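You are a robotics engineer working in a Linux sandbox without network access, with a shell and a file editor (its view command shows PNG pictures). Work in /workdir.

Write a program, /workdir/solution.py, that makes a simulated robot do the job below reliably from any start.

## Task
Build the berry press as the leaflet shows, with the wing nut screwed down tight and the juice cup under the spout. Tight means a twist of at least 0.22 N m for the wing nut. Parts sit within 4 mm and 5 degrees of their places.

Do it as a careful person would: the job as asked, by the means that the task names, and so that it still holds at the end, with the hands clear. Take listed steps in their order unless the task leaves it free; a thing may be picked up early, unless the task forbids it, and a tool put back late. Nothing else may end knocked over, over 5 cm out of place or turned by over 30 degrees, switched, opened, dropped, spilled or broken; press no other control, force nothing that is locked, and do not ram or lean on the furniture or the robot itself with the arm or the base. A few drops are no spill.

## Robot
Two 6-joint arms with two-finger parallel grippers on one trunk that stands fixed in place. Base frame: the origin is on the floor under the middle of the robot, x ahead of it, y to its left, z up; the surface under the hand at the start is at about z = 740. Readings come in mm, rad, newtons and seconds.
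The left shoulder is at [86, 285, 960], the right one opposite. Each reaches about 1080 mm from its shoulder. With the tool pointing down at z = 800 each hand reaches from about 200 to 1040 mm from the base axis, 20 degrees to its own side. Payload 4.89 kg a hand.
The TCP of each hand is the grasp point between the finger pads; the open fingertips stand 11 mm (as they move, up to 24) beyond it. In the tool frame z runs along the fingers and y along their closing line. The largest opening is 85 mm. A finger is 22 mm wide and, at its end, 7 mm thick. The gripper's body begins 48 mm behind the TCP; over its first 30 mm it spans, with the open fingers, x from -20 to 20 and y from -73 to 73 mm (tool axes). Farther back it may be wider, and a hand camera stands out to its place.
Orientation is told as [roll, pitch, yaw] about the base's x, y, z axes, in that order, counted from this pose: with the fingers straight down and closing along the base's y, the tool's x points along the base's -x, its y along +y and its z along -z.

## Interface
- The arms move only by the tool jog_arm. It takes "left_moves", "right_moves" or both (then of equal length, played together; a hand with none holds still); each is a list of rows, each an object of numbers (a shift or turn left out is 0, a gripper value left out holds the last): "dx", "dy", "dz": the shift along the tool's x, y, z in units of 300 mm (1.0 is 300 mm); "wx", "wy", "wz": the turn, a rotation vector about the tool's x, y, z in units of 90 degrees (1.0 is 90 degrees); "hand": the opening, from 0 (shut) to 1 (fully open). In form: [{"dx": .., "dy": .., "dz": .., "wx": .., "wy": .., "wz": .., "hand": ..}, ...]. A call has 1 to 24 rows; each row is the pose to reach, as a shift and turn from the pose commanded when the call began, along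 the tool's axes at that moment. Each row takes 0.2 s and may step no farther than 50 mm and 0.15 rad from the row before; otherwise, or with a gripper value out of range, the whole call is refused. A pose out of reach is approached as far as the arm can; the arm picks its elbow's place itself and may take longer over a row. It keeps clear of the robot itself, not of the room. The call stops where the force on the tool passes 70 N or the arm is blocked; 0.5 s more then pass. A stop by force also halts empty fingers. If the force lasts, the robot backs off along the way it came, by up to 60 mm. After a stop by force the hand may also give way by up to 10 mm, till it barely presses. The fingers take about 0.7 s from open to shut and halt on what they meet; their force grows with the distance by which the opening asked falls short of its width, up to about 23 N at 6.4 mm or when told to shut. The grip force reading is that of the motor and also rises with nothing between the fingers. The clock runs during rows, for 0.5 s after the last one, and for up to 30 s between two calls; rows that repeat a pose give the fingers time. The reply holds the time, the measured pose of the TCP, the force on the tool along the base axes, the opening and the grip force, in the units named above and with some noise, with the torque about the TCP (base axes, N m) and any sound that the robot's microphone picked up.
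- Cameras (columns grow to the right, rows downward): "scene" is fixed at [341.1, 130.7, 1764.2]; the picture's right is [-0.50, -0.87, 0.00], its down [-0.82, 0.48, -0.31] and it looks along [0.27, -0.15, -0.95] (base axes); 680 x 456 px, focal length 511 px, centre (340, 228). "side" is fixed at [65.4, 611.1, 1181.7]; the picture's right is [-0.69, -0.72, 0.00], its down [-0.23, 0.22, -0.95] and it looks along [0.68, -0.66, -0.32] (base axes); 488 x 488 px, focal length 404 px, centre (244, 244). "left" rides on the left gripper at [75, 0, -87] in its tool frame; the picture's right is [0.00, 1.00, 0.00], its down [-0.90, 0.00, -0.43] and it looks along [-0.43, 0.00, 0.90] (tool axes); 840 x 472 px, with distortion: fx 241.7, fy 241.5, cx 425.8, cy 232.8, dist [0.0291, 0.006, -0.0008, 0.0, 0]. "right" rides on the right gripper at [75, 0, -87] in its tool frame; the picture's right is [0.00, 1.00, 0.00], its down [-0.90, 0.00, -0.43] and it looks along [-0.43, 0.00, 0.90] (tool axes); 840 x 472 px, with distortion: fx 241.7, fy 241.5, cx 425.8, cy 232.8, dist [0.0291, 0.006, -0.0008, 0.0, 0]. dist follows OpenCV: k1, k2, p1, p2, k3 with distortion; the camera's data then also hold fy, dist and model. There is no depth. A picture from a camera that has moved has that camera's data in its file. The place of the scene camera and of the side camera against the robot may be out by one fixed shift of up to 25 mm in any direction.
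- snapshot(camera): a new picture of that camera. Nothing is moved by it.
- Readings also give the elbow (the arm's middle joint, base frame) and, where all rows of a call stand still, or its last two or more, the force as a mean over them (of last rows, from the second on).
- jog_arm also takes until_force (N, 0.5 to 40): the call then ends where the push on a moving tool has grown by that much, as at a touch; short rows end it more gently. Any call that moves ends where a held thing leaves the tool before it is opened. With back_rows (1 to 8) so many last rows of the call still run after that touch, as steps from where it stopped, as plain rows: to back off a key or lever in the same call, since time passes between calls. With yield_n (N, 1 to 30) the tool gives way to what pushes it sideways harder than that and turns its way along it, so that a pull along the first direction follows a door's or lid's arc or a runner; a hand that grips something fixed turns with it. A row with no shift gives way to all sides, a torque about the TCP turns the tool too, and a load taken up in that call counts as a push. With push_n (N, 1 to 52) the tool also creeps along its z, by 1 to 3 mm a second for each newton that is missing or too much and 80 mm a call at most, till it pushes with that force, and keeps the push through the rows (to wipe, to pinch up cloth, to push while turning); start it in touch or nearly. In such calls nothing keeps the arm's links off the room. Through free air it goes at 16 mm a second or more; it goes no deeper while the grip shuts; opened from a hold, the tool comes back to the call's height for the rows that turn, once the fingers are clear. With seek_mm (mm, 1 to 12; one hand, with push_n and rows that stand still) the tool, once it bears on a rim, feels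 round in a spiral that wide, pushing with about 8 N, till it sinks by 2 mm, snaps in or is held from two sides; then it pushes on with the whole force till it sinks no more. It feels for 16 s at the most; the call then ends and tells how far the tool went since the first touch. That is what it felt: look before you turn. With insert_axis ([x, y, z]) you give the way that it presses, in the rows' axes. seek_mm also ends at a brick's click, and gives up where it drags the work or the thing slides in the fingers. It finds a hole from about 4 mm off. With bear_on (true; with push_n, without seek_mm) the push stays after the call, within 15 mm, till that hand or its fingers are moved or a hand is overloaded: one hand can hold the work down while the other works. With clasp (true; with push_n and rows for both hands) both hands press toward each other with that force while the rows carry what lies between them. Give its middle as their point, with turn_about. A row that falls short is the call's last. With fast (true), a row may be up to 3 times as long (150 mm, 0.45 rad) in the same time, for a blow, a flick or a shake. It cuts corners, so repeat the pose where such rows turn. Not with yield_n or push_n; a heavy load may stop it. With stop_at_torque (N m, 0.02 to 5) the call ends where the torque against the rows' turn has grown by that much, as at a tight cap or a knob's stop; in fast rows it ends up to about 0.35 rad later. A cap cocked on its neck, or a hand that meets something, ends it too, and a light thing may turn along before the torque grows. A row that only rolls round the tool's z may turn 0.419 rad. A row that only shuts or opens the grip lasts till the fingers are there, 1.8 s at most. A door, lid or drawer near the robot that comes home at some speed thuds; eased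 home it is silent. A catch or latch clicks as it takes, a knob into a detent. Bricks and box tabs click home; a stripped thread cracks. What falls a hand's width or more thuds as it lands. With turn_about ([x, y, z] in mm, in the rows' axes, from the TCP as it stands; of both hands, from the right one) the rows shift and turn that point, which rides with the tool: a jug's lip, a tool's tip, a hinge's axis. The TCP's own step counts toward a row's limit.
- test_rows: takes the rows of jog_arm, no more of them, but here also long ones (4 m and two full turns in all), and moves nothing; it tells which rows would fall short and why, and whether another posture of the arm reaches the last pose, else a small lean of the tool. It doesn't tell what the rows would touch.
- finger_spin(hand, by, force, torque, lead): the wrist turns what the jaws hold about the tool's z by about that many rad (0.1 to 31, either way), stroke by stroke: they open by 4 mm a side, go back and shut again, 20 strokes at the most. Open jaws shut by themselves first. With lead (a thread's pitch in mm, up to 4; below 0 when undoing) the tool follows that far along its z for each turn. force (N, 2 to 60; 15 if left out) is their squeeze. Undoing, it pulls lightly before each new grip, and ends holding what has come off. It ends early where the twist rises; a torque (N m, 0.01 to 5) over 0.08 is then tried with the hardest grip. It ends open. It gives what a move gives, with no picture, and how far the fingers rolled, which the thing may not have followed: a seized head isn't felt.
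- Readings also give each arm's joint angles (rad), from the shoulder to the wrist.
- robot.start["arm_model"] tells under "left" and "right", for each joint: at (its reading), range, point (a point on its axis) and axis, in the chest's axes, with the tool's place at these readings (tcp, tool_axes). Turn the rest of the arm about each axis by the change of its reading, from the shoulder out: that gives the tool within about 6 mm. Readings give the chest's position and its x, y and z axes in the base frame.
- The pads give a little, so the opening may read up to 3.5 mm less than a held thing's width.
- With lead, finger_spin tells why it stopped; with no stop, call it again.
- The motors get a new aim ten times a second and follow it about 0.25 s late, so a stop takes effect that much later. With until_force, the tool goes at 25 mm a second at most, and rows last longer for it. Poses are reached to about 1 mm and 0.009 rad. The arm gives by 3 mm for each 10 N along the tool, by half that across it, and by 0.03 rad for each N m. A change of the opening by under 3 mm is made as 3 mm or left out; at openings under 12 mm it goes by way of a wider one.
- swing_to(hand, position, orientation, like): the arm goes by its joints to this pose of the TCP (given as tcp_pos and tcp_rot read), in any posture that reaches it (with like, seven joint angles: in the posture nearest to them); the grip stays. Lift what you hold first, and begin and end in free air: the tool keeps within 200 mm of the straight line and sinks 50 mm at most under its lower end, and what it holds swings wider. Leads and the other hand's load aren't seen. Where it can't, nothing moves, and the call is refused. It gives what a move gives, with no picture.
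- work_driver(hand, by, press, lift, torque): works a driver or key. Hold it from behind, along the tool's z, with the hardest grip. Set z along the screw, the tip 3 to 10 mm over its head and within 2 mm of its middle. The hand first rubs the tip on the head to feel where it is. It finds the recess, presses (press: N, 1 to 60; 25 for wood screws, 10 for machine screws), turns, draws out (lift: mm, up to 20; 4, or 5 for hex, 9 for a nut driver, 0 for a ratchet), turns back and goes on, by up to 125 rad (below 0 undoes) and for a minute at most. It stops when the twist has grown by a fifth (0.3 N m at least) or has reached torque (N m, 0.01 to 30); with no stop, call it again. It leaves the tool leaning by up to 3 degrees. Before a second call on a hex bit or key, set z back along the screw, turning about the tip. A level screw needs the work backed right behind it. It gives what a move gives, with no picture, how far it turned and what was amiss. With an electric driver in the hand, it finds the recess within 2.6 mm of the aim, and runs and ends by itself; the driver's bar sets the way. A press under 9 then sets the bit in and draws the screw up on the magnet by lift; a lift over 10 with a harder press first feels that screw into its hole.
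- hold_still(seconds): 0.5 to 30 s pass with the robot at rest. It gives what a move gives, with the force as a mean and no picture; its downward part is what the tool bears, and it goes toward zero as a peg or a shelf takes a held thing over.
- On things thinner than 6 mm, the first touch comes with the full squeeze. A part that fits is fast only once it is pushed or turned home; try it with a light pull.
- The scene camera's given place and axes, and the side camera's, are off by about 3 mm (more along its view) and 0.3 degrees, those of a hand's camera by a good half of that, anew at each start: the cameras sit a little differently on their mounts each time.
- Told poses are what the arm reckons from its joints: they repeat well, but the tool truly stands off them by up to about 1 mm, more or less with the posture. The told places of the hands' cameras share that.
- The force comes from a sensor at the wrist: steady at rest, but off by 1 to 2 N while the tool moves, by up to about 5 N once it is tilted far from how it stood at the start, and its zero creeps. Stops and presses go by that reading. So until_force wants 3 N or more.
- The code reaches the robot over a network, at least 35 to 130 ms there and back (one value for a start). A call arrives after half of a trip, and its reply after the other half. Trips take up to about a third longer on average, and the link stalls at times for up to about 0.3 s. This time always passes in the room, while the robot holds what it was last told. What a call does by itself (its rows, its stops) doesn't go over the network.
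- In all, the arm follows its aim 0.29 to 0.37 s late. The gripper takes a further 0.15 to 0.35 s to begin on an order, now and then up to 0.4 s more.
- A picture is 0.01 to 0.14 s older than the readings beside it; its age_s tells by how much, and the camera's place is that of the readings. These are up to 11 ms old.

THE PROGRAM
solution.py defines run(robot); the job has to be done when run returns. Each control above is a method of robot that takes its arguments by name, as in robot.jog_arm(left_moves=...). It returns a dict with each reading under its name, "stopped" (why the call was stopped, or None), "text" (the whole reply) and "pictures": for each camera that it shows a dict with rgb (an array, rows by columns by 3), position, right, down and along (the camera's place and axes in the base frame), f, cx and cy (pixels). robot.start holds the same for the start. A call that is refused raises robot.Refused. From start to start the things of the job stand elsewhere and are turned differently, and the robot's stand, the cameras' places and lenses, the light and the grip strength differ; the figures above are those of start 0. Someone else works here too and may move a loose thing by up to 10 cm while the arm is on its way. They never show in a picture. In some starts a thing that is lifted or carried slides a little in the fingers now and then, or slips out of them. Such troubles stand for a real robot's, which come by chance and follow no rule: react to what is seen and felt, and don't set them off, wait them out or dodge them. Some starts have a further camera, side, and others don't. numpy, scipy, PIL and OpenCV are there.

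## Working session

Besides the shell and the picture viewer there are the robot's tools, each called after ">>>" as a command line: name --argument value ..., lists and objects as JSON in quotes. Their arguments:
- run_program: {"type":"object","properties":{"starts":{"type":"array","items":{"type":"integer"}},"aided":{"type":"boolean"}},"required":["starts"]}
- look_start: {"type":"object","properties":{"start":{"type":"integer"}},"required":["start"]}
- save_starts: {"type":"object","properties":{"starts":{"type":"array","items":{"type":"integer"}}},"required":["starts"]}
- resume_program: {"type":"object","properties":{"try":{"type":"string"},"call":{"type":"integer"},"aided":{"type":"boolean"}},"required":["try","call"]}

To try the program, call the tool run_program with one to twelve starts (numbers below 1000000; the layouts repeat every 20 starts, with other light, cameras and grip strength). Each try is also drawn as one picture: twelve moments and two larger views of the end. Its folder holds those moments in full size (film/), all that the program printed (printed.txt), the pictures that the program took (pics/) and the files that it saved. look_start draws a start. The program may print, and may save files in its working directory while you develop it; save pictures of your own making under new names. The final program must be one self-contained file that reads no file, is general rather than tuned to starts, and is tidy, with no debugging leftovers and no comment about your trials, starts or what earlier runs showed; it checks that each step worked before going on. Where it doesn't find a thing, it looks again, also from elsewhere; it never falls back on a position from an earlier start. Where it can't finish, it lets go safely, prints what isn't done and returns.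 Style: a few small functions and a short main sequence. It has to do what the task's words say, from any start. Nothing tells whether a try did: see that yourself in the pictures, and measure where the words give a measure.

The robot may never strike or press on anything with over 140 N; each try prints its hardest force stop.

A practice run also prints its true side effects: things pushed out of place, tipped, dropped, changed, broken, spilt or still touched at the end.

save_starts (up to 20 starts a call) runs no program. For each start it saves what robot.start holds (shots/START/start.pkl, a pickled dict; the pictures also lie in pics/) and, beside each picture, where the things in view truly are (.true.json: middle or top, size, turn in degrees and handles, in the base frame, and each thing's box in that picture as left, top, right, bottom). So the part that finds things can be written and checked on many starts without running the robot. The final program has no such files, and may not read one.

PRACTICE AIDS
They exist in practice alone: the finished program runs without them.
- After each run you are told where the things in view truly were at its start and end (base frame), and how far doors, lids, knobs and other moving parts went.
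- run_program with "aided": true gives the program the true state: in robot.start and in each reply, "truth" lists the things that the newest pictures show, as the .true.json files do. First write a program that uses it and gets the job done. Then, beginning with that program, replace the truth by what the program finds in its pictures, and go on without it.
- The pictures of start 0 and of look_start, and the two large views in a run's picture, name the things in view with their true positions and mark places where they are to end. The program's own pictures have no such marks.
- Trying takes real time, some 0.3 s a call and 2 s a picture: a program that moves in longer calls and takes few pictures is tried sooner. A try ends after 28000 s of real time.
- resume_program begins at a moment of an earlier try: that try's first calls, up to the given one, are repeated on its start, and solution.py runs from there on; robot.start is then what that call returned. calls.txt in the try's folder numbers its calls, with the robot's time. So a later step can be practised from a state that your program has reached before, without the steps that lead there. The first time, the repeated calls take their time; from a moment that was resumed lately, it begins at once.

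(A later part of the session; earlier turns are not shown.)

>>> run_program --starts '[1,8,10,17,18,19,22,23,24,26,29,31]' --aided true

```text
start 1: the program ran to its end; ended at 1143 s after 605 calls; force stops 0; side effects: none; picture: runs/021_start1/film.png
truly, at the start (base frame, mm): press base middle [845.0, 226.0, 858.0], turned -100.0 degrees; stave middle [737.0, 558.0, 807.0], turned -90.0 degrees; stave middle [737.0, 513.0, 807.0], turned -90.0 degrees; stave middle [737.0, 468.0, 807.0], turned -90.0 degrees; stave middle [737.0, 423.0, 807.0], turned -90.0 degrees; stave middle [812.0, 558.0, 807.0], turned -90.0 degrees; stave middle [812.0, 513.0, 807.0], turned -90.0 degrees; stave middle [812.0, 468.0, 807.0], turned -90.0 degrees; stave middle [812.0, 423.0, 807.0], turned -90.0 degrees; stave middle [887.0, 558.0, 807.0], turned -90.0 degrees; stave middle [887.0, 513.0, 807.0], turned -90.0 degrees; stave middle [887.0, 468.0, 807.0], turned -90.0 degrees; stave middle [887.0, 423.0, 807.0], turned -90.0 degrees; hoop middle [884.0, -30.0, 761.0], turned -90.0 degrees; pressing board middle [747.0, -12.0, 769.0], turned -90.0 degrees; spacer block middle [920.0, -242.0, 754.0], turned 144.0 degrees
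truly, at the end (base frame, mm): press base middle [845.0, 226.0, 858.0], turned -100.0 degrees; stave middle [871.0, 210.0, 857.0], turned -70.0 degrees; stave middle [797.0, 272.0, 857.0], turned -10.0 degrees; stave middle [905.0, 282.0, 857.0], turned -161.0 degrees; stave middle [861.0, 318.0, 857.0], turned -100.0 degrees; stave middle [816.0, 220.0, 857.0], turned -131.0 degrees; stave middle [895.0, 227.0, 857.0], turned -40.0 degrees; stave middle [809.0, 298.0, 857.0], turned -40.0 degrees; stave middle [888.0, 305.0, 857.0], turned -130.0 degrees; stave middle [842.0, 207.0, 857.0], turned -100.0 degrees; stave middle [799.0, 244.0, 857.0], turned -160.0 degrees; stave middle [907.0, 253.0, 857.0], turned -9.0 degrees; stave middle [833.0, 316.0, 857.0], turned -70.0 degrees; hoop middle [852.0, 263.0, 905.0], turned -27.0 degrees; pressing board middle [852.0, 263.0, 841.0], turned -62.0 degrees; spacer block middle [852.0, 262.0, 900.0], turned 123.0 degrees
662 Trouble: the part slipped out of the fingers
1143 The press is built.
sim 1142.6 real 2110

start 8: the program ran to its end; ended at 1098 s after 611 calls; force stops 0; side effects: none; picture: runs/021_start8/film.png
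truly, at the start (base frame, mm): press base middle [717.0, 79.0, 858.0], turned -77.0 degrees; stave middle [639.0, 409.0, 807.0], turned -88.0 degrees; stave middle [641.0, 364.0, 807.0], turned -88.0 degrees; stave middle [642.0, 319.0, 807.0], turned -88.0 degrees; stave middle [643.0, 274.0, 807.0], turned -88.0 degrees; stave middle [714.0, 411.0, 807.0], turned -88.0 degrees; stave middle [716.0, 366.0, 807.0], turned -88.0 degrees; stave middle [717.0, 321.0, 807.0], turned -88.0 degrees; stave middle [718.0, 276.0, 807.0], turned -88.0 degrees; stave middle [789.0, 413.0, 807.0], turned -88.0 degrees; stave middle [791.0, 368.0, 807.0], turned -88.0 degrees; stave middle [792.0, 324.0, 807.0], turned -88.0 degrees; stave middle [793.0, 279.0, 807.0], turned -88.0 degrees; hoop middle [784.0, -180.0, 761.0], turned -90.0 degrees; pressing board middle [647.0, -162.0, 769.0], turned -90.0 degrees; spacer block middle [764.0, -390.0, 754.0], turned -17.0 degrees
truly, at the end (base frame, mm): press base middle [717.0, 79.0, 858.0], turned -77.0 degrees; stave middle [746.0, 74.0, 857.0], turned -47.0 degrees; stave middle [654.0, 103.0, 857.0], turned -167.0 degrees; stave middle [750.0, 153.0, 857.0], turned -137.0 degrees; stave middle [697.0, 170.0, 857.0], turned -77.0 degrees; stave middle [692.0, 62.0, 857.0], turned -108.0 degrees; stave middle [762.0, 99.0, 857.0], turned -17.0 degrees; stave middle [656.0, 132.0, 857.0], turned -17.0 degrees; stave middle [726.0, 169.0, 857.0], turned -107.0 degrees; stave middle [721.0, 61.0, 857.0], turned -78.0 degrees; stave middle [668.0, 78.0, 857.0], turned -138.0 degrees; stave middle [763.0, 128.0, 857.0], turned -167.0 degrees; stave middle [671.0, 156.0, 857.0], turned -47.0 degrees; hoop middle [709.0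, 115.0, 905.0], turned -65.0 degrees; pressing board middle [709.0, 116.0, 841.0], turned -80.0 degrees; spacer block middle [709.0, 115.0, 872.0], turned 0.0 degrees
601 Trouble: the part slipped out of the fingers
685 Trouble: the part slipped out of the fingers
730 Trouble: the part slipped out of the fingers
812 Trouble: the part slipped out of the fingers
1098 The press is built.
sim 1097.7 real 2172

start 10: the program ran to its end; ended at 992 s after 577 calls; force stops 0; side effects: none; picture: runs/021_start10/film.png
truly, at the start (base frame, mm): press base middle [606.0, 114.0, 858.0], turned -81.0 degrees; stave middle [547.0, 464.0, 807.0], turned -92.0 degrees; stave middle [546.0, 419.0, 807.0], turned -92.0 degrees; stave middle [544.0, 374.0, 807.0], turned -92.0 degrees; stave middle [543.0, 329.0, 807.0], turned -92.0 degrees; stave middle [622.0, 462.0, 807.0], turned -92.0 degrees; stave middle [621.0, 417.0, 807.0], turned -92.0 degrees; stave middle [619.0, 372.0, 807.0], turned -92.0 degrees; stave middle [618.0, 327.0, 807.0], turned -92.0 degrees; stave middle [697.0, 459.0, 807.0], turned -92.0 degrees; stave middle [696.0, 414.0, 807.0], turned -92.0 degrees; stave middle [694.0, 369.0, 807.0], turned -92.0 degrees; stave middle [693.0, 324.0, 807.0], turned -92.0 degrees; hoop middle [711.0, -123.0, 761.0], turned -173.0 degrees; pressing board middle [547.0, -112.0, 769.0], turned -90.0 degrees; spacer block middle [754.0, -248.0, 766.0], turned 141.0 degrees
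truly, at the end (base frame, mm): press base middle [606.0, 114.0, 858.0], turned -81.0 degrees; stave middle [652.0, 131.0, 857.0], turned -21.0 degrees; stave middle [655.0, 160.0, 857.0], turned -171.0 degrees; stave middle [580.0, 98.0, 857.0], turned -110.0 degrees; stave middle [591.0, 206.0, 857.0], turned -80.0 degrees; stave middle [556.0, 115.0, 857.0], turned -140.0 degrees; stave middle [609.0, 95.0, 857.0], turned -80.0 degrees; stave middle [643.0, 186.0, 857.0], turned -141.0 degrees; stave middle [619.0, 203.0, 857.0], turned -110.0 degrees; stave middle [635.0, 108.0, 857.0], turned -51.0 degrees; stave middle [544.0, 141.0, 857.0], turned -171.0 degrees; stave middle [548.0, 170.0, 857.0], turned -21.0 degrees; stave middle [564.0, 194.0, 857.0], turned -51.0 degrees; hoop middle [600.0, 150.0, 905.0], turned -156.0 degrees; pressing board middle [600.0, 152.0, 841.0], turned -73.0 degrees; spacer block middle [599.0, 151.0, 928.0], turned 175.0 degrees
225 Trouble: the stave is not in its socket
324 Trouble: the stave is not in its socket
724 Trouble: the part slipped out of the fingers
992 The press is built.
sim 992.1 real 1938

start 17: the program ran to its end; ended at 867 s after 494 calls; force stops 0; side effects: none; picture: runs/021_start17/film.png
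truly, at the start (base frame, mm): press base middle [793.0, 135.0, 858.0], turned -89.0 degrees; stave middle [687.0, 458.0, 807.0], turned -90.0 degrees; stave middle [687.0, 413.0, 807.0], turned -90.0 degrees; stave middle [687.0, 368.0, 807.0], turned -90.0 degrees; stave middle [687.0, 323.0, 807.0], turned -90.0 degrees; stave middle [762.0, 458.0, 807.0], turned -90.0 degrees; stave middle [762.0, 413.0, 807.0], turned -90.0 degrees; stave middle [762.0, 368.0, 807.0], turned -90.0 degrees; stave middle [762.0, 323.0, 807.0], turned -90.0 degrees; stave middle [837.0, 458.0, 807.0], turned -90.0 degrees; stave middle [837.0, 413.0, 807.0], turned -90.0 degrees; stave middle [837.0, 368.0, 807.0], turned -90.0 degrees; stave middle [837.0, 323.0, 807.0], turned -90.0 degrees; hoop middle [862.0, -130.0, 761.0], turned 87.0 degrees; pressing board middle [706.0, -114.0, 769.0], turned -91.0 degrees; spacer block middle [907.0, -287.0, 766.0], turned 147.0 degrees
truly, at the end (base frame, mm): press base middle [793.0, 136.0, 858.0], turned -89.0 degrees; stave middle [821.0, 126.0, 857.0], turned -59.0 degrees; stave middle [737.0, 172.0, 857.0], turned -179.0 degrees; stave middle [840.0, 202.0, 857.0], turned -149.0 degrees; stave middle [792.0, 229.0, 857.0], turned -89.0 degrees; stave middle [766.0, 124.0, 857.0], turned -119.0 degrees; stave middle [841.0, 146.0, 857.0], turned -29.0 degrees; stave middle [744.0, 200.0, 857.0], turned -29.0 degrees; stave middle [820.0, 222.0, 857.0], turned -119.0 degrees; stave middle [794.0, 118.0, 857.0], turned -89.0 degrees; stave middle [745.0, 144.0, 857.0], turned -148.0 degrees; stave middle [848.0, 174.0, 857.0], turned -179.0 degrees; stave middle [764.0, 221.0, 857.0], turned -59.0 degrees; hoop middle [793.0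, 175.0, 906.0], turned 110.0 degrees; pressing board middle [792.0, 173.0, 841.0], turned -84.0 degrees; spacer block middle [792.0, 173.0, 872.0], turned 178.0 degrees
867 The press is built.
sim 867.0 real 1713

start 18: the program ran to its end; ended at 894 s after 518 calls; force stops 0; side effects: none; picture: runs/021_start18/film.png
truly, at the start (base frame, mm): press base middle [671.0, 194.0, 858.0], turned -87.0 degrees; stave middle [587.0, 508.0, 807.0], turned -90.0 degrees; stave middle [587.0, 463.0, 807.0], turned -90.0 degrees; stave middle [587.0, 418.0, 807.0], turned -90.0 degrees; stave middle [587.0, 373.0, 807.0], turned -90.0 degrees; stave middle [662.0, 508.0, 807.0], turned -90.0 degrees; stave middle [662.0, 463.0, 807.0], turned -90.0 degrees; stave middle [662.0, 418.0, 807.0], turned -90.0 degrees; stave middle [662.0, 373.0, 807.0], turned -90.0 degrees; stave middle [737.0, 508.0, 807.0], turned -90.0 degrees; stave middle [737.0, 463.0, 807.0], turned -90.0 degrees; stave middle [737.0, 418.0, 807.0], turned -90.0 degrees; stave middle [737.0, 373.0, 807.0], turned -90.0 degrees; hoop middle [734.0, -80.0, 761.0], turned -90.0 degrees; pressing board middle [597.0, -62.0, 769.0], turned -90.0 degrees; spacer block middle [800.0, -191.0, 766.0], turned -156.0 degrees
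truly, at the end (base frame, mm): press base middle [671.0, 194.0, 858.0], turned -87.0 degrees; stave middle [699.0, 185.0, 857.0], turned -57.0 degrees; stave middle [613.0, 228.0, 857.0], turned -177.0 degrees; stave middle [716.0, 262.0, 857.0], turned -147.0 degrees; stave middle [666.0, 287.0, 857.0], turned -87.0 degrees; stave middle [643.0, 182.0, 857.0], turned -117.0 degrees; stave middle [719.0, 206.0, 857.0], turned -27.0 degrees; stave middle [620.0, 257.0, 857.0], turned -27.0 degrees; stave middle [695.0, 281.0, 857.0], turned -117.0 degrees; stave middle [672.0, 176.0, 857.0], turned -87.0 degrees; stave middle [622.0, 201.0, 857.0], turned -146.0 degrees; stave middle [725.0, 234.0, 857.0], turned -177.0 degrees; stave middle [639.0, 279.0, 857.0], turned -57.0 degrees; hoop middle [670.0, 231.0, 906.0], turned -74.0 degrees; pressing board middle [670.0, 232.0, 841.0], turned -74.0 degrees; spacer block middle [669.0, 231.0, 872.0], turned -131.0 degrees
894 The press is built.
sim 893.8 real 1785

start 19: the program ran to its end; ended at 948 s after 554 calls; force stops 0; side effects: none; picture: runs/021_start19/film.png
truly, at the start (base frame, mm): press base middle [812.0, 158.0, 858.0], turned -92.0 degrees; stave middle [766.0, 508.0, 807.0], turned -90.0 degrees; stave middle [766.0, 463.0, 807.0], turned -90.0 degrees; stave middle [766.0, 418.0, 807.0], turned -90.0 degrees; stave middle [766.0, 373.0, 807.0], turned -90.0 degrees; stave middle [841.0, 509.0, 807.0], turned -90.0 degrees; stave middle [841.0, 464.0, 807.0], turned -90.0 degrees; stave middle [841.0, 419.0, 807.0], turned -90.0 degrees; stave middle [841.0, 374.0, 807.0], turned -90.0 degrees; stave middle [916.0, 509.0, 807.0], turned -90.0 degrees; stave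 middle [916.0, 464.0, 807.0], turned -90.0 degrees; stave middle [916.0, 419.0, 807.0], turned -90.0 degrees; stave middle [916.0, 374.0, 807.0], turned -90.0 degrees; hoop middle [884.0, -80.0, 761.0], turned -90.0 degrees; pressing board middle [747.0, -62.0, 769.0], turned -90.0 degrees; spacer block middle [761.0, -283.0, 754.0], turned -96.0 degrees
truly, at the end (base frame, mm): press base middle [812.0, 158.0, 858.0], turned -92.0 degrees; stave middle [839.0, 147.0, 857.0], turned -62.0 degrees; stave middle [758.0, 198.0, 857.0], turned -3.0 degrees; stave middle [863.0, 221.0, 857.0], turned -152.0 degrees; stave middle [816.0, 251.0, 857.0], turned -92.0 degrees; stave middle [784.0, 148.0, 857.0], turned -122.0 degrees; stave middle [861.0, 166.0, 857.0], turned -33.0 degrees; stave middle [767.0, 226.0, 857.0], turned -33.0 degrees; stave middle [843.0, 243.0, 857.0], turned -122.0 degrees; stave middle [811.0, 140.0, 857.0], turned -92.0 degrees; stave middle [764.0, 169.0, 857.0], turned -153.0 degrees; stave middle [869.0, 193.0, 857.0], turned -2.0 degrees; stave middle [788.0, 245.0, 857.0], turned -63.0 degrees; hoop middle [814.0, 196.0, 906.0], turned -81.0 degrees; pressing board middle [813.0, 195.0, 841.0], turned -77.0 degrees; spacer block middle [814.0, 195.0, 872.0], turned -60.0 degrees
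445 Trouble: the hoop has moved
478 Trouble: the hoop has moved
948 The press is built.
sim 948.0 real 1899

start 22: the program ran to its end; ended at 1027 s after 580 calls; force stops 0; side effects: none; picture: runs/021_start22/film.png
truly, at the start (base frame, mm): press base middle [775.0, 77.0, 858.0], turned -80.0 degrees; stave middle [701.0, 408.0, 807.0], turned -90.0 degrees; stave middle [701.0, 363.0, 807.0], turned -90.0 degrees; stave middle [701.0, 318.0, 807.0], turned -90.0 degrees; stave middle [702.0, 273.0, 807.0], turned -90.0 degrees; stave middle [776.0, 408.0, 807.0], turned -90.0 degrees; stave middle [776.0, 363.0, 807.0], turned -90.0 degrees; stave middle [776.0, 318.0, 807.0], turned -90.0 degrees; stave middle [777.0, 273.0, 807.0], turned -90.0 degrees; stave middle [851.0, 408.0, 807.0], turned -90.0 degrees; stave middle [851.0, 363.0, 807.0], turned -90.0 degrees; stave middle [851.0, 318.0, 807.0], turned -90.0 degrees; stave middle [852.0, 273.0, 807.0], turned -90.0 degrees; hoop middle [834.0, -180.0, 761.0], turned -90.0 degrees; pressing board middle [697.0, -162.0, 769.0], turned -90.0 degrees; spacer block middle [810.0, -369.0, 754.0], turned 110.0 degrees
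truly, at the end (base frame, mm): press base middle [775.0, 77.0, 858.0], turned -80.0 degrees; stave middle [804.0, 71.0, 857.0], turned -50.0 degrees; stave middle [713.0, 104.0, 857.0], turned -170.0 degrees; stave middle [812.0, 149.0, 857.0], turned -140.0 degrees; stave middle [759.0, 169.0, 857.0], turned -80.0 degrees; stave middle [749.0, 61.0, 857.0], turned -111.0 degrees; stave middle [821.0, 94.0, 857.0], turned -20.0 degrees; stave middle [716.0, 133.0, 857.0], turned -20.0 degrees; stave middle [788.0, 166.0, 857.0], turned -110.0 degrees; stave middle [778.0, 59.0, 857.0], turned -80.0 degrees; stave middle [725.0, 78.0, 857.0], turned -140.0 degrees; stave middle [824.0, 123.0, 857.0], turned -170.0 degrees; stave middle [732.0, 156.0, 857.0], turned -50.0 degrees; hoop middle [768.0, 115.0, 905.0], turned -98.0 degrees; pressing board middle [768.0, 113.0, 841.0], turned -69.0 degrees; spacer block middle [769.0, 113.0, 900.0], turned 73.0 degrees
616 Trouble: the part slipped out of the fingers
1027 The press is built.
sim 1027.0 real 2087

start 23: the program ran to its end; ended at 951 s after 555 calls; force stops 0; side effects: none; picture: runs/021_start23/film.png
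truly, at the start (base frame, mm): press base middle [620.0, 89.0, 858.0], turned -90.0 degrees; stave middle [537.0, 408.0, 807.0], turned -90.0 degrees; stave middle [537.0, 362.0, 807.0], turned -90.0 degrees; stave middle [537.0, 317.0, 807.0], turned -90.0 degrees; stave middle [537.0, 272.0, 807.0], turned -90.0 degrees; stave middle [612.0, 408.0, 807.0], turned -90.0 degrees; stave middle [612.0, 362.0, 807.0], turned -90.0 degrees; stave middle [612.0, 317.0, 807.0], turned -90.0 degrees; stave middle [612.0, 272.0, 807.0], turned -90.0 degrees; stave middle [687.0, 408.0, 807.0], turned -90.0 degrees; stave middle [687.0, 362.0, 807.0], turned -90.0 degrees; stave middle [687.0, 317.0, 807.0], turned -90.0 degrees; stave middle [687.0, 272.0, 807.0], turned -90.0 degrees; hoop middle [697.0, -180.0, 761.0], turned -74.0 degrees; pressing board middle [547.0, -162.0, 769.0], turned -90.0 degrees; spacer block middle [742.0, -326.0, 766.0], turned -70.0 degrees
truly, at the end (base frame, mm): press base middle [619.0, 89.0, 858.0], turned -90.0 degrees; stave middle [647.0, 79.0, 857.0], turned -60.0 degrees; stave middle [564.0, 127.0, 857.0], turned 0.0 degrees; stave middle [668.0, 155.0, 857.0], turned -150.0 degrees; stave middle [619.0, 183.0, 857.0], turned -89.0 degrees; stave middle [592.0, 79.0, 857.0], turned -120.0 degrees; stave middle [667.0, 99.0, 857.0], turned -30.0 degrees; stave middle [571.0, 155.0, 857.0], turned -30.0 degrees; stave middle [647.0, 175.0, 857.0], turned -120.0 degrees; stave middle [619.0, 71.0, 857.0], turned -90.0 degrees; stave middle [571.0, 99.0, 857.0], turned -150.0 degrees; stave middle [675.0, 127.0, 857.0], turned 0.0 degrees; stave middle [592.0, 175.0, 857.0], turned -60.0 degrees; hoop middle [620.0, 126.0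, 906.0], turned -45.0 degrees; pressing board middle [619.0, 127.0, 841.0], turned -76.0 degrees; spacer block middle [620.0, 127.0, 928.0], turned -41.0 degrees
685 Trouble: the jaws did not close on the hub of the nut
693 Trouble: the jaws did not close on the hub of the nut
694 Trouble: the left arm did not get where it was sent: stopped in row 4 (left hand): the held thing left the tool; the commanded pose is now the measured one
891 Trouble: the part slipped out of the fingers
951 The press is built.
sim 950.8 real 1930

start 24: the program ran to its end; ended at 881 s after 528 calls; force stops 0; side effects: none; picture: runs/021_start24/film.png
truly, at the start (base frame, mm): press base middle [766.0, 57.0, 858.0], turned -89.0 degrees; stave middle [687.0, 408.0, 807.0], turned -90.0 degrees; stave middle [687.0, 362.0, 807.0], turned -90.0 degrees; stave middle [687.0, 317.0, 807.0], turned -90.0 degrees; stave middle [687.0, 272.0, 807.0], turned -90.0 degrees; stave middle [762.0, 408.0, 807.0], turned -90.0 degrees; stave middle [762.0, 362.0, 807.0], turned -90.0 degrees; stave middle [762.0, 317.0, 807.0], turned -90.0 degrees; stave middle [762.0, 272.0, 807.0], turned -90.0 degrees; stave middle [837.0, 408.0, 807.0], turned -90.0 degrees; stave middle [837.0, 362.0, 807.0], turned -90.0 degrees; stave middle [837.0, 317.0, 807.0], turned -90.0 degrees; stave middle [837.0, 272.0, 807.0], turned -90.0 degrees; hoop middle [834.0, -180.0, 761.0], turned -90.0 degrees; pressing board middle [639.0, -171.0, 769.0], turned 21.0 degrees; spacer block middle [877.0, -302.0, 766.0], turned -90.0 degrees
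truly, at the end (base frame, mm): press base middle [766.0, 57.0, 858.0], turned -89.0 degrees; stave middle [793.0, 47.0, 857.0], turned -59.0 degrees; stave middle [709.0, 93.0, 857.0], turned -180.0 degrees; stave middle [813.0, 123.0, 857.0], turned -149.0 degrees; stave middle [765.0, 150.0, 857.0], turned -89.0 degrees; stave middle [738.0, 45.0, 857.0], turned -120.0 degrees; stave middle [814.0, 67.0, 857.0], turned -29.0 degrees; stave middle [716.0, 122.0, 857.0], turned -29.0 degrees; stave middle [793.0, 143.0, 857.0], turned -118.0 degrees; stave middle [766.0, 38.0, 857.0], turned -89.0 degrees; stave middle [718.0, 66.0, 857.0], turned -149.0 degrees; stave middle [821.0, 95.0, 857.0], turned -179.0 degrees; stave middle [737.0, 142.0, 857.0], turned -59.0 degrees; hoop middle [765.0, 93.0, 906.0], turned -69.0 degrees; pressing board middle [766.0, 94.0, 841.0], turned 21.0 degrees; spacer block middle [765.0, 94.0, 928.0], turned -71.0 degrees
880 The press is built.
sim 880.5 real 1788

start 26: the program ran to its end; ended at 910 s after 508 calls; force stops 0; side effects: none; picture: runs/021_start26/film.png
truly, at the start (base frame, mm): press base middle [649.0, 111.0, 858.0], turned -94.0 degrees; stave middle [537.0, 458.0, 807.0], turned -90.0 degrees; stave middle [537.0, 413.0, 807.0], turned -90.0 degrees; stave middle [537.0, 368.0, 807.0], turned -90.0 degrees; stave middle [537.0, 323.0, 807.0], turned -90.0 degrees; stave middle [612.0, 458.0, 807.0], turned -90.0 degrees; stave middle [612.0, 413.0, 807.0], turned -90.0 degrees; stave middle [612.0, 368.0, 807.0], turned -90.0 degrees; stave middle [612.0, 323.0, 807.0], turned -90.0 degrees; stave middle [687.0, 458.0, 807.0], turned -90.0 degrees; stave middle [687.0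, 413.0, 807.0], turned -90.0 degrees; stave middle [687.0, 368.0, 807.0], turned -90.0 degrees; stave middle [687.0, 323.0, 807.0], turned -90.0 degrees; hoop middle [685.0, -138.0, 761.0], turned -90.0 degrees; pressing board middle [548.0, -120.0, 769.0], turned -90.0 degrees; spacer block middle [756.0, -247.0, 766.0], turned -100.0 degrees
truly, at the end (base frame, mm): press base middle [649.0, 111.0, 858.0], turned -94.0 degrees; stave middle [675.0, 100.0, 857.0], turned -64.0 degrees; stave middle [595.0, 152.0, 857.0], turned -4.0 degrees; stave middle [701.0, 174.0, 857.0], turned -153.0 degrees; stave middle [655.0, 204.0, 857.0], turned -94.0 degrees; stave middle [621.0, 102.0, 857.0], turned -124.0 degrees; stave middle [698.0, 118.0, 857.0], turned -33.0 degrees; stave middle [605.0, 179.0, 857.0], turned -34.0 degrees; stave middle [682.0, 196.0, 857.0], turned -124.0 degrees; stave middle [648.0, 93.0, 857.0], turned -93.0 degrees; stave middle [601.0, 124.0, 857.0], turned -153.0 degrees; stave middle [707.0, 145.0, 857.0], turned -3.0 degrees; stave middle [626.0, 199.0, 857.0], turned -64.0 degrees; hoop middle [651.0, 150.0, 906.0], turned -76.0 degrees; pressing board middle [651.0, 149.0, 841.0], turned -76.0 degrees; spacer block middle [652.0, 149.0, 872.0], turned -65.0 degrees
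910 The press is built.
sim 910.2 real 1822

start 29: the program ran to its end; ended at 903 s after 514 calls; force stops 0; side effects: none; picture: runs/021_start29/film.png
truly, at the start (base frame, mm): press base middle [784.0, 122.0, 858.0], turned -97.0 degrees; stave middle [737.0, 458.0, 807.0], turned -90.0 degrees; stave middle [737.0, 413.0, 807.0], turned -90.0 degrees; stave middle [737.0, 368.0, 807.0], turned -90.0 degrees; stave middle [737.0, 323.0, 807.0], turned -90.0 degrees; stave middle [812.0, 458.0, 807.0], turned -90.0 degrees; stave middle [812.0, 413.0, 807.0], turned -90.0 degrees; stave middle [812.0, 368.0, 807.0], turned -90.0 degrees; stave middle [812.0, 323.0, 807.0], turned -90.0 degrees; stave middle [887.0, 458.0, 807.0], turned -90.0 degrees; stave middle [887.0, 413.0, 807.0], turned -90.0 degrees; stave middle [887.0, 368.0, 807.0], turned -90.0 degrees; stave middle [887.0, 323.0, 807.0], turned -90.0 degrees; hoop middle [884.0, -130.0, 761.0], turned -90.0 degrees; pressing board middle [747.0, -112.0, 769.0], turned -90.0 degrees; spacer block middle [907.0, -324.0, 754.0], turned 152.0 degrees
truly, at the end (base frame, mm): press base middle [784.0, 122.0, 858.0], turned -97.0 degrees; stave middle [810.0, 108.0, 857.0], turned -67.0 degrees; stave middle [733.0, 166.0, 857.0], turned -7.0 degrees; stave middle [840.0, 181.0, 857.0], turned -157.0 degrees; stave middle [795.0, 214.0, 857.0], turned -97.0 degrees; stave middle [754.0, 114.0, 857.0], turned -126.0 degrees; stave middle [833.0, 125.0, 857.0], turned -37.0 degrees; stave middle [743.0, 192.0, 857.0], turned -37.0 degrees; stave middle [822.0, 204.0, 857.0], turned -127.0 degrees; stave middle [781.0, 104.0, 857.0], turned -96.0 degrees; stave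 middle [737.0, 137.0, 857.0], turned -157.0 degrees; stave middle [844.0, 152.0, 857.0], turned -7.0 degrees; stave middle [766.0, 210.0, 857.0], turned -67.0 degrees; hoop middle [788.0, 158.0, 905.0], turned -67.0 degrees; pressing board middle [787.0, 158.0, 841.0], turned -82.0 degrees; spacer block middle [787.0, 158.0, 872.0], turned -124.0 degrees
903 The press is built.
sim 902.9 real 1790

start 31: the program ran to its end; ended at 920 s after 526 calls; force stops 0; side effects: none; picture: runs/021_start31/film.png
truly, at the start (base frame, mm): press base middle [674.0, 182.0, 858.0], turned -86.0 degrees; stave middle [637.0, 508.0, 807.0], turned -90.0 degrees; stave middle [637.0, 463.0, 807.0], turned -90.0 degrees; stave middle [637.0, 418.0, 807.0], turned -90.0 degrees; stave middle [637.0, 373.0, 807.0], turned -90.0 degrees; stave middle [712.0, 508.0, 807.0], turned -90.0 degrees; stave middle [712.0, 463.0, 807.0], turned -90.0 degrees; stave middle [712.0, 418.0, 807.0], turned -90.0 degrees; stave middle [712.0, 373.0, 807.0], turned -90.0 degrees; stave middle [787.0, 508.0, 807.0], turned -90.0 degrees; stave middle [787.0, 463.0, 807.0], turned -90.0 degrees; stave middle [787.0, 418.0, 807.0], turned -90.0 degrees; stave middle [787.0, 373.0, 807.0], turned -90.0 degrees; hoop middle [784.0, -80.0, 761.0], turned -90.0 degrees; pressing board middle [647.0, -62.0, 769.0], turned -90.0 degrees; spacer block middle [564.0, -159.0, 766.0], turned -87.0 degrees
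truly, at the end (base frame, mm): press base middle [674.0, 182.0, 858.0], turned -86.0 degrees; stave middle [702.0, 173.0, 857.0], turned -56.0 degrees; stave middle [616.0, 215.0, 857.0], turned -177.0 degrees; stave middle [718.0, 250.0, 857.0], turned -146.0 degrees; stave middle [668.0, 275.0, 857.0], turned -86.0 degrees; stave middle [647.0, 169.0, 857.0], turned -115.0 degrees; stave middle [722.0, 194.0, 857.0], turned -26.0 degrees; stave middle [621.0, 244.0, 857.0], turned -26.0 degrees; stave middle [696.0, 270.0, 857.0], turned -116.0 degrees; stave middle [675.0, 163.0, 857.0], turned -86.0 degrees; stave middle [625.0, 188.0, 857.0], turned -147.0 degrees; stave middle [727.0, 223.0, 857.0], turned -176.0 degrees; stave middle [640.0, 265.0, 857.0], turned -56.0 degrees; hoop middle [672.0, 220.0, 905.0], turned -74.0 degrees; pressing board middle [671.0, 219.0, 841.0], turned -74.0 degrees; spacer block middle [671.0, 218.0, 928.0], turned -16.0 degrees
525 Trouble: the spacer is no longer where it was seen
920 The press is built.
sim 920.2 real 1879
```

```bash
cd /workdir && for s in 1 8 10 22 23; do echo "=== $s"; grep -n -B5 -A7 "slipped" runs/021_start$s/notes.txt | cut -c1-250; done
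```

```text
=== 1
163- 349  647.2   parts v349 spac[674.5 -106.0 752.0 y0.000 t0.000,0.000] 0.95 cup[709.9 -229.1 740.0 y0.000 t0.000,0.000] 0.93 wash[956.7 -148.4 740.0 y0.000 t0.000,0.000] 0.90 wing[665.9 -10.8 752.0 y1.574 t0.000,0.000] 0.89 spac[744.5 -12.9 752.0 
164- 351  650.4   again (v349 v351) [744.9 -12.8 752.0 y0.000 t0.000,0.000] 0.83 TRUE [746.0, -12.0, 766.0] t0
165- 354  655.2   again (v354) [745.7 -13.0 752.0 y0.000 t0.000,0.000] 0.81 TRUE [746.0, -12.0, 766.0] t0
166- 355  657.7   take [745.1 -12.7 779.8 y-0.527 t-0.004,0.003] w 48.1 load [-0.1 -0.1 -27.8 y0.527 t0.005,0.000]
167- 357  661.8   ! left [744.9, -12.7, 985.7] F [-0.3, 0.8, -0.8] w 0.0 heard: thud / stopped in row 9 (left hand): the held thing left the tool; the comman
168: 357  661.8   PRINT Trouble: the part slipped out of the fingers
169- 360  666.2   fit v360 press_ 0.91 OK [851.7 262.2 740.0 y-1.748 t0.000,0.000]
170- 360  666.2   fit v360 <lambd 0.10 NO [851.8 262.1 882.4 y-1.748 t-0.004,0.004]
171- 362  669.4   fit v362 press_ 0.94 OK [851.7 262.9 740.0 y-1.746 t0.000,0.000]
172- 362  669.4   fit v362 <lambd 0.23 NO [852.1 262.2 883.7 y-1.746 t0.011,0.004]
173- 364  674.0   fit v364 press_ 0.91 OK [851.2 261.9 740.0 y-1.759 t0.000,0.000]
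174- 364  674.0   fit v364 <lambd 0.03 NO [851.2 262.1 897.8 y-1.759 t0.002,0.002]
175- 367  681.6   parts v367 cup[710.3 -228.5 740.0 y-0.000 t0.000,0.000] 0.96 wash[948.0 -143.4 752.0 y0.000 t0.000,0.000] 0.93 wing[668.4 -9.7 752.0 y1.565 t0.000,0.000] 0.92 spac[745.2 -13.3 752.0 y-0.000 t0.000,0.000] 0.85 spac[675.9 -105.3 752.0
=== 8
164- 331  587.3   parts v331 cup[762.4 -300.5 752.0 y0.000 t0.000,0.000] 0.93 spac[654.7 -255.9 752.0 y-0.000 t0.000,0.000] 0.77
165- 334  591.8   again (v331 v334) [655.2 -256.0 752.0 y0.000 t0.000,0.000] 0.77 TRUE [709.0, 115.0, 872.0] t0
166- 337  596.4   again (v337) [655.6 -256.0 752.0 y-0.000 t0.000,0.000] 0.73 TRUE [709.0, 115.0, 872.0] t0
167- 338  598.9   take [655.0 -255.6 778.9 y0.264 t0.004,-0.002] w 47.9 load [0.0 -0.6 -26.9 y-0.264 t-0.003,0.003]
168- 339  600.9   ! right [655.2, -255.6, 819.2] F [0.3, 0.9, -0.3] w 36.7 stopped in row 5 (right hand): the held thing left the tool; the comma
169: 339  600.9   PRINT Trouble: the part slipped out of the fingers
170- 342  606.4   fit v342 press_ 0.80 OK [708.6 115.0 740.0 y-1.354 t0.000,0.000]
171- 342  606.4   fit v342 <lambd 0.18 NO [708.4 114.8 915.4 y-1.354 t-0.003,-0.001]
172- 344  609.6   fit v344 press_ 0.74 OK [708.4 115.1 740.0 y-1.354 t0.000,0.000]
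173- 344  609.6   fit v344 <lambd 0.08 NO [708.6 115.2 925.2 y-1.354 t-0.000,-0.006]
174- 346  614.2   fit v346 press_ 0.83 OK [708.7 115.3 740.0 y-1.357 t0.000,0.000]
175- 346  614.2   fit v346 <lambd 0.10 NO [709.0 115.4 919.7 y-1.357 t-0.004,0.004]
176- 349  619.0   parts v349 wing[573.0 -310.0 752.0 y2.401 t0.000,0.000] 1.02 wash[578.4 -387.7 740.0 y0.031 t0.000,0.000] 0.94 cup[762.4 -300.1 752.0 y-0.000 t0.000,0.000] 0.83 spac[655.0 -255.3 752.0 y-0.000 t0.000,0.000] 0.77
--
191- 376  664.3   parts v376 wash[579.1 -388.1 740.0 y0.048 t0.000,0.000] 0.96 wing[575.9 -306.7 740.0 y2.710 t0.000,0.000] 0.84 cup[763.9 -299.6 752.0 y-0.000 t0.000,0.000] 0.83
192- 379  669.6   again (v376 v379) [579.3 -388.0 740.0 y0.048 t0.000,0.000] 0.92 
193- 382  674.4   again (v382) [579.8 -387.5 740.0 y0.048 t0.000,0.000] 0.72 
194- 383  676.9   take [579.9 -387.9 764.3 y0.833 t0.000,-0.003] w 37.5 load [-0.5 0.4 -24.3 y-0.785 t0.002,0.002]
195- 386  685.2   ! right [653.6, -100.0, 1030.7] F [0.3, -0.4, -0.1] w 17.6 heard: thud / stopped in row 14 (right hand): the held thing left the tool; the comm
196: 386  685.2   PRINT Trouble: the part slipped out of the fingers
197- 388  687.5   fit v388 press_ 0.81 OK [708.7 115.8 740.0 y-1.356 t0.000,0.000]
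198- 388  687.5   fit v388 <lambd 0.29 NO [708.5 116.2 940.4 y-1.356 t0.003,-0.007]
199- 390  690.7   fit v390 press_ 0.74 OK [708.4 114.7 740.0 y-1.353 t0.000,0.000]
200- 390  690.7   fit v390 <lambd 0.25 NO [708.5 114.9 940.8 y-1.353 t0.001,-0.001]
201- 392  695.2   fit v392 press_ 0.83 OK [708.9 115.4 740.0 y-1.356 t0.000,0.000]
202- 392  695.2   fit v392 <lambd 0.26 NO [708.9 115.0 942.2 y-1.356 t0.002,0.002]
203- 395  700.0   parts v395 wing[573.0 -309.9 752.0 y2.401 t0.000,0.000] 1.02 cup[762.5 -299.9 752.0 y0.000 t0.000,0.000] 0.87 wash[645.5 -139.0 752.0 y-0.000 t0.000,0.000] 0.76
--
206- 405  714.9   parts v405 cup[761.8 -300.3 752.0 y-0.000 t0.000,0.000] 0.86 wash[644.6 -139.4 752.0 y0.011 t0.000,0.000] 0.80
207- 407  718.1   again (v405 v407) [645.0 -139.5 752.0 y0.010 t0.000,0.000] 0.71 
208- 410  723.0   again (v410) [646.3 -139.1 752.0 y0.009 t0.000,0.000] 0.66 
209- 411  725.3   take [645.9 -139.8 777.5 y0.534 t-0.003,-0.004] w 37.5 load [-0.7 0.8 -25.5 y-0.524 t0.005,0.002]
210- 413  729.9   ! right [646.4, -139.7, 1031.0] F [0.9, 1.0, -0.9] w 0.0 heard: thud / stopped in row 12 (right hand): the held thing left the tool; the comm
211: 413  729.9   PRINT Trouble: the part slipped out of the fingers
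212- 415  732.5   fit v415 press_ 0.83 OK [708.8 115.5 740.0 y-1.355 t0.000,0.000]
213- 415  732.5   fit v415 <lambd 0.30 NO [708.9 115.6 940.8 y-1.355 t0.005,-0.003]
214- 417  735.6   fit v417 press_ 0.75 OK [708.5 114.8 740.0 y-1.353 t0.000,0.000]
215- 417  735.6   fit v417 <lambd 0.22 NO [708.2 114.7 942.2 y-1.353 t0.005,-0.007]
216- 419  740.3   fit v419 press_ 0.82 OK [709.2 115.7 740.0 y-1.356 t0.000,0.000]
217- 419  740.3   fit v419 <lambd 0.24 NO [709.4 115.5 940.5 y-1.356 t0.004,0.002]
218- 422  745.1   parts v422 wing[573.3 -310.2 752.0 y2.404 t0.000,0.000] 0.98 cup[762.8 -300.0 752.0 y0.000 t0.000,0.000] 0.85 wash[647.7 -138.5 752.0 y0.010 t0.000,0.000] 0.72
--
234- 455  798.7   parts v455 wing[573.6 -310.7 752.0 y2.398 t0.000,0.000] 0.99 wing[765.0 -300.5 742.9 y1.407 t-0.005,0.762] 0.88
235- 457  803.1   again (v455 v457) [573.9 -311.6 752.0 y2.392 t0.000,0.000] 1.06 
236- 460  808.0   again (v460) [573.9 -312.0 752.0 y2.394 t0.000,0.000] 0.70 
237- 461  810.3   take [574.3 -311.3 779.4 y-0.754 t0.004,-0.001] w 24.9 load [-0.0 -0.6 -27.4 y-3.137 t-0.003,-0.002]
238- 462  812.1   ! right [574.3, -311.3, 819.3] F [0.4, 0.5, -0.4] w 0.0 stopped in row 5 (right hand): the held thing left the tool; the comma
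239: 462  812.1   PRINT Trouble: the part slipped out of the fingers
240- 465  818.2   fit v465 press_ 0.82 OK [708.5 114.9 740.0 y-1.352 t0.000,0.000]
241- 465  818.2   fit v465 shape 0.17 NO [708.5 114.9 974.5 y-0.364 t0.003,0.008]
242- 467  821.5   fit v467 press_ 0.74 OK [708.2 115.1 740.0 y-1.350 t0.000,0.000]
243- 467  821.5   fit v467 shape 0.15 NO [708.0 115.0 967.3 y-0.473 t0.001,-0.005]
244- 469  826.2   fit v469 press_ 0.80 OK [709.3 115.8 740.0 y-1.357 t0.000,0.000]
245- 469  826.2   fit v469 shape 0.16 NO [709.5 115.8 972.9 y-0.098 t0.001,-0.023]
246- 472  831.1   parts v472 wing[573.3 -310.4 752.0 y2.392 t0.000,0.000] 0.99 cup[762.5 -300.2 752.0 y0.000 t0.000,0.000] 0.84
=== 10
216- 423  709.8   parts v423 wing[466.4 -109.6 752.0 y1.568 t0.000,0.000] 0.94 cup[549.6 -337.7 740.0 y-0.000 t0.000,0.000] 0.93
217- 425  714.2   again (v423 v425) [466.3 -109.3 752.0 y1.569 t0.000,0.000] 0.87 
218- 428  718.8   again (v428) [466.2 -109.0 752.0 y1.564 t0.000,0.000] 0.57 
219- 429  721.0   take [466.8 -108.7 779.3 y1.569 t-0.002,-0.003] w 24.9 load [-0.5 0.6 -27.3 y-0.000 t0.003,-0.002]
220- 431  724.0   ! right [466.8, -108.8, 885.2] F [-0.3, 0.8, -0.6] w 0.0 stopped in row 4 (right hand): the held thing left the tool; the comma
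221: 431  724.0   PRINT Trouble: the part slipped out of the fingers
222- 434  728.8   fit v434 press_ 0.80 OK [599.1 150.4 740.0 y-1.411 t0.000,0.000]
223- 434  728.8   fit v434 shape 0.13 NO [599.0 150.3 969.8 y0.711 t-0.005,-0.007]
224- 436  731.9   fit v436 press_ 0.76 OK [598.9 150.5 740.0 y-1.411 t0.000,0.000]
225- 436  731.9   fit v436 shape 0.17 NO [599.0 150.7 971.8 y-1.436 t0.003,0.005]
226- 438  736.4   fit v438 press_ 0.81 OK [599.4 150.6 740.0 y-1.410 t0.000,0.000]
227- 438  736.4   fit v438 shape 0.17 NO [599.3 151.0 968.7 y-0.048 t-0.006,-0.003]
228- 441  741.0   parts v441 cup[549.8 -337.2 740.0 y0.000 t0.000,0.000] 0.92 wing[465.7 -109.1 752.0 y1.568 t0.000,0.000] 0.87
=== 22
161- 350  602.5   parts v350 spac[810.6 -369.0 740.0 y0.001 t0.000,0.000] 0.88 spac[862.8 -293.0 752.0 y-0.000 t0.000,0.000] 0.86 wash[725.4 -402.9 740.0 y0.001 t0.000,0.000] 0.74
162- 352  606.7   again (v350 v352) [811.4 -368.9 740.0 y-0.000 t0.000,0.000] 0.85 TRUE [810.0, -369.0, 754.0] t0
163- 355  611.4   again (v355) [811.7 -368.7 740.0 y-0.000 t0.000,0.000] 0.82 TRUE [810.0, -369.0, 754.0] t0
164- 356  613.6   take [810.2 -370.3 768.1 y1.045 t0.119,-0.067] w 48.0 load [-2.0 -0.4 -28.1 y-1.049 t-0.002,0.136]
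165- 357  615.5   ! right [810.5, -370.3, 808.1] F [0.7, -0.2, -0.4] w 36.8 stopped in row 5 (right hand): the held thing left the tool; the comma
166: 357  615.5   PRINT Trouble: the part slipped out of the fingers
167- 360  621.6   fit v360 press_ 0.91 OK [769.8 113.5 740.0 y-1.404 t0.000,0.000]
168- 360  621.6   fit v360 <lambd 0.20 NO [770.2 113.8 883.7 y-1.404 t-0.008,0.007]
169- 362  624.7   fit v362 press_ 0.90 OK [770.0 113.4 740.0 y-1.405 t0.000,0.000]
170- 362  624.7   fit v362 <lambd 0.14 NO [770.2 113.2 882.4 y-1.405 t0.009,0.006]
171- 364  629.2   fit v364 press_ 0.91 OK [769.4 113.2 740.0 y-1.403 t0.000,0.000]
172- 364  629.2   fit v364 <lambd 0.15 NO [769.4 113.0 882.5 y-1.403 t-0.001,0.002]
173- 367  633.9   parts v367 wing[618.0 -158.9 752.0 y1.565 t0.000,0.000] 0.95 cup[698.2 -270.1 752.0 y-0.008 t0.000,0.000] 0.92 wash[724.3 -403.2 740.0 y-0.002 t0.000,0.000] 0.90 spac[810.1 -369.2 740.0 y0.000 t0.000,0.000] 0.90 spac[864.1 -293.1 75
=== 23
215- 509  876.3   parts v509 cup[487.0 -291.6 752.0 y-0.035 t0.000,0.000] 0.96
216- 513  881.7   again (v509 v513) [487.4 -291.6 752.0 y0.000 t0.000,0.000] 0.83 
217- 516  885.8   again (v516) [488.3 -291.4 752.0 y-0.000 t0.000,0.000] 0.84 
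218- 517  888.0   take [484.1 -292.1 787.8 y0.269 t0.069,-0.270] w 52.3 load [-6.7 -0.3 -35.3 y-0.278 t0.005,0.279]
219- 519  891.1   ! right [483.6, -292.0, 900.8] F [0.0, 0.0, -0.5] w 37.9 stopped in row 5 (right hand): the held thing left the tool; the comma
220: 519  891.1   PRINT Trouble: the part slipped out of the fingers
221- 523  897.6   fit v523 press_ 0.60 OK [619.8 127.4 740.0 y-1.581 t0.000,0.000]
222- 523  897.6   fit v523 shape 0.26 NO [613.4 -17.9 745.0 y-1.643 t0.000,0.000]
223- 527  903.3   parts v527 cup[489.6 -289.3 752.0 y-0.000 t0.000,0.000] 0.93
224- 531  908.7   parts v531 cup[489.7 -289.5 752.0 y-0.061 t0.000,0.000] 0.96
225- 533  911.9   again (v531 v533) [490.0 -289.5 752.0 y-0.000 t0.000,0.000] 0.86 
226- 537  917.5   again (v537) [491.4 -289.1 752.0 y-0.000 t0.000,0.000] 0.82 
227- 538  919.6   take [487.2 -290.1 788.7 y0.267 t0.075,-0.274] w 52.3 load [-7.5 -0.1 -36.0 y-0.278 t0.000,0.284]
```

```bash
cd /workdir && grep -B3 "left the tool" runs/01[0-9]_*/notes.txt | grep -i "take\|left the tool" | cut -c1-220; echo; grep -n -B12 -A25 "hub of the nut" runs/021_start23/notes.txt | cut -c1-220 | head -70
```

```text
runs/017_start1/notes.txt- 260  454.1   take [810.4 556.6 869.9 y0.002 t0.002,-0.003] w 10.1 load [-0.1 -0.6 -117.9 y0.006 t-0.002,0.003]
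runs/017_start1/notes.txt: 262  457.8   ! left [822.2, 424.1, 1042.1] F [-0.1, 0.4, -0.3] w 0.0 heard: thud / stopped in row 5 (left hand): the held thing left the tool; the comman
runs/017_start15/notes.txt- 402  661.8   take [693.8 -320.6 772.9 y1.267 t0.678,-0.125] w 47.9 load [-7.2 -0.3 -28.1 y-1.328 t-0.001,0.422]
runs/017_start15/notes.txt: 404  665.4   ! right [693.0, -331.5, 1033.0] F [-0.1, 1.9, -1.3] w 36.5 heard: thud / stopped in row 8 (right hand): the held thing left the tool; the comma
runs/017_start15/notes.txt: 404  665.4   PRINT Trouble: the right arm did not get where it was sent: stopped in row 8 (right hand): the held thing left the tool; the commanded pose is now the measured one

191- 385  652.1   again (v385) [466.5 -159.8 752.0 y1.566 t0.000,0.000] 0.84 
192- 386  654.4   take [466.6 -159.2 779.2 y1.564 t0.000,0.000] w 24.7 load [-0.6 0.2 -27.2 y0.005 t0.000,0.000]
193- 390  663.1   fit v390 shape 0.50 OK [619.6 126.5 1005.9 y0.779 t-0.019,0.016]
194- 390  663.1   fit v390 press_ 0.83 OK [619.1 126.8 740.0 y-1.578 t0.000,0.000]
195- 390  663.1   load [-0.7 0.0 -27.2 y0.003 t-0.007,0.027] [619.2 126.9 1005.9 y0.779 t-0.019,0.016] 
196- 394  669.0   ! right [619.2, 127.1, 989.0] F [0.0, 0.3, -0.4] w 24.7 stopped in row 6 (right hand): the force on the tool changed by as muc
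197- 395  670.3   release [619.2 127.1 989.0 y0.777 t0.026,-0.016]
198- 397  671.8   fit v397 press_ 0.81 OK [619.3 127.1 740.0 y-1.582 t0.000,0.000]
199- 397  671.8   fit v397 shape 0.49 OK [619.4 127.1 961.6 y-0.615 t-0.010,0.007]
200- 397  671.8 ======== True
201- 397  671.8 > achieve   
202- 400  679.9   fit v400 press_ 0.91 OK [618.8 127.3 740.0 y-1.585 t0.000,0.000]
203: 403  685.3   PRINT Trouble: the jaws did not close on the hub of the nut
204- 405  687.0   fit v405 press_ 0.89 OK [618.8 127.2 740.0 y-1.586 t0.000,0.000]
205: 408  692.7   PRINT Trouble: the jaws did not close on the hub of the nut
206- 409  694.1   ! left [619.2, 127.2, 1026.7] F [0.0, -0.3, -0.7] w 25.2 stopped in row 4 (left hand): the held thing left the tool; the comman
207- 409  694.1   PRINT Trouble: the left arm did not get where it was sent: stopped in row 4 (left hand): the held thing left the tool; the commanded pose is now the measured one
208- 411  695.2   fit v411 press_ 0.87 OK [618.8 127.1 740.0 y-1.588 t0.000,0.000]
209- 487  848.2   ! left [618.7, 126.9, 980.5] F [-0.7, -0.1, 0.8] w 24.7 stopped in row 6 (left hand): the torque grew by the amount asked; the
210- 502  865.0   fit v502 press_ 0.88 OK [618.5 127.2 740.0 y-1.588 t0.000,0.000]
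211- 502  865.0   fit v502 shape 0.62 OK [618.0 126.8 953.5 y0.252 t-0.003,-0.011]
212- 502  865.0 ======== True
213- 502  865.0 > achieve   
214- 505  871.0   parts v505 cup[486.9 -291.5 752.0 y-0.002 t0.000,0.000] 0.94
215- 509  876.3   parts v509 cup[487.0 -291.6 752.0 y-0.035 t0.000,0.000] 0.96
216- 513  881.7   again (v509 v513) [487.4 -291.6 752.0 y0.000 t0.000,0.000] 0.83 
217- 516  885.8   again (v516) [488.3 -291.4 752.0 y-0.000 t0.000,0.000] 0.84 
218- 517  888.0   take [484.1 -292.1 787.8 y0.269 t0.069,-0.270] w 52.3 load [-6.7 -0.3 -35.3 y-0.278 t0.005,0.279]
219- 519  891.1   ! right [483.6, -292.0, 900.8] F [0.0, 0.0, -0.5] w 37.9 stopped in row 5 (right hand): the held thing left the tool; the comma
220- 519  891.1   PRINT Trouble: the part slipped out of the fingers
221- 523  897.6   fit v523 press_ 0.60 OK [619.8 127.4 740.0 y-1.581 t0.000,0.000]
222- 523  897.6   fit v523 shape 0.26 NO [613.4 -17.9 745.0 y-1.643 t0.000,0.000]
223- 527  903.3   parts v527 cup[489.6 -289.3 752.0 y-0.000 t0.000,0.000] 0.93
224- 531  908.7   parts v531 cup[489.7 -289.5 752.0 y-0.061 t0.000,0.000] 0.96
225- 533  911.9   again (v531 v533) [490.0 -289.5 752.0 y-0.000 t0.000,0.000] 0.86 
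226- 537  917.5   again (v537) [491.4 -289.1 752.0 y-0.000 t0.000,0.000] 0.82 
227- 538  919.6   take [487.2 -290.1 788.7 y0.267 t0.075,-0.274] w 52.3 load [-7.5 -0.1 -36.0 y-0.278 t0.000,0.284]
228- 543  930.5   fit v543 shape 0.74 OK [618.4 -48.1 870.4 y0.898 t0.039,-0.021]
229- 543  930.5   fit v543 press_ 0.74 OK [619.2 126.4 740.0 y-1.581 t0.000,0.000]
230- 543  930.5   load [-6.3 0.0 -35.7 y-0.274 t0.001,0.237] [618.5 -48.1 870.4 y0.898 t0.039,-0.021] 
```

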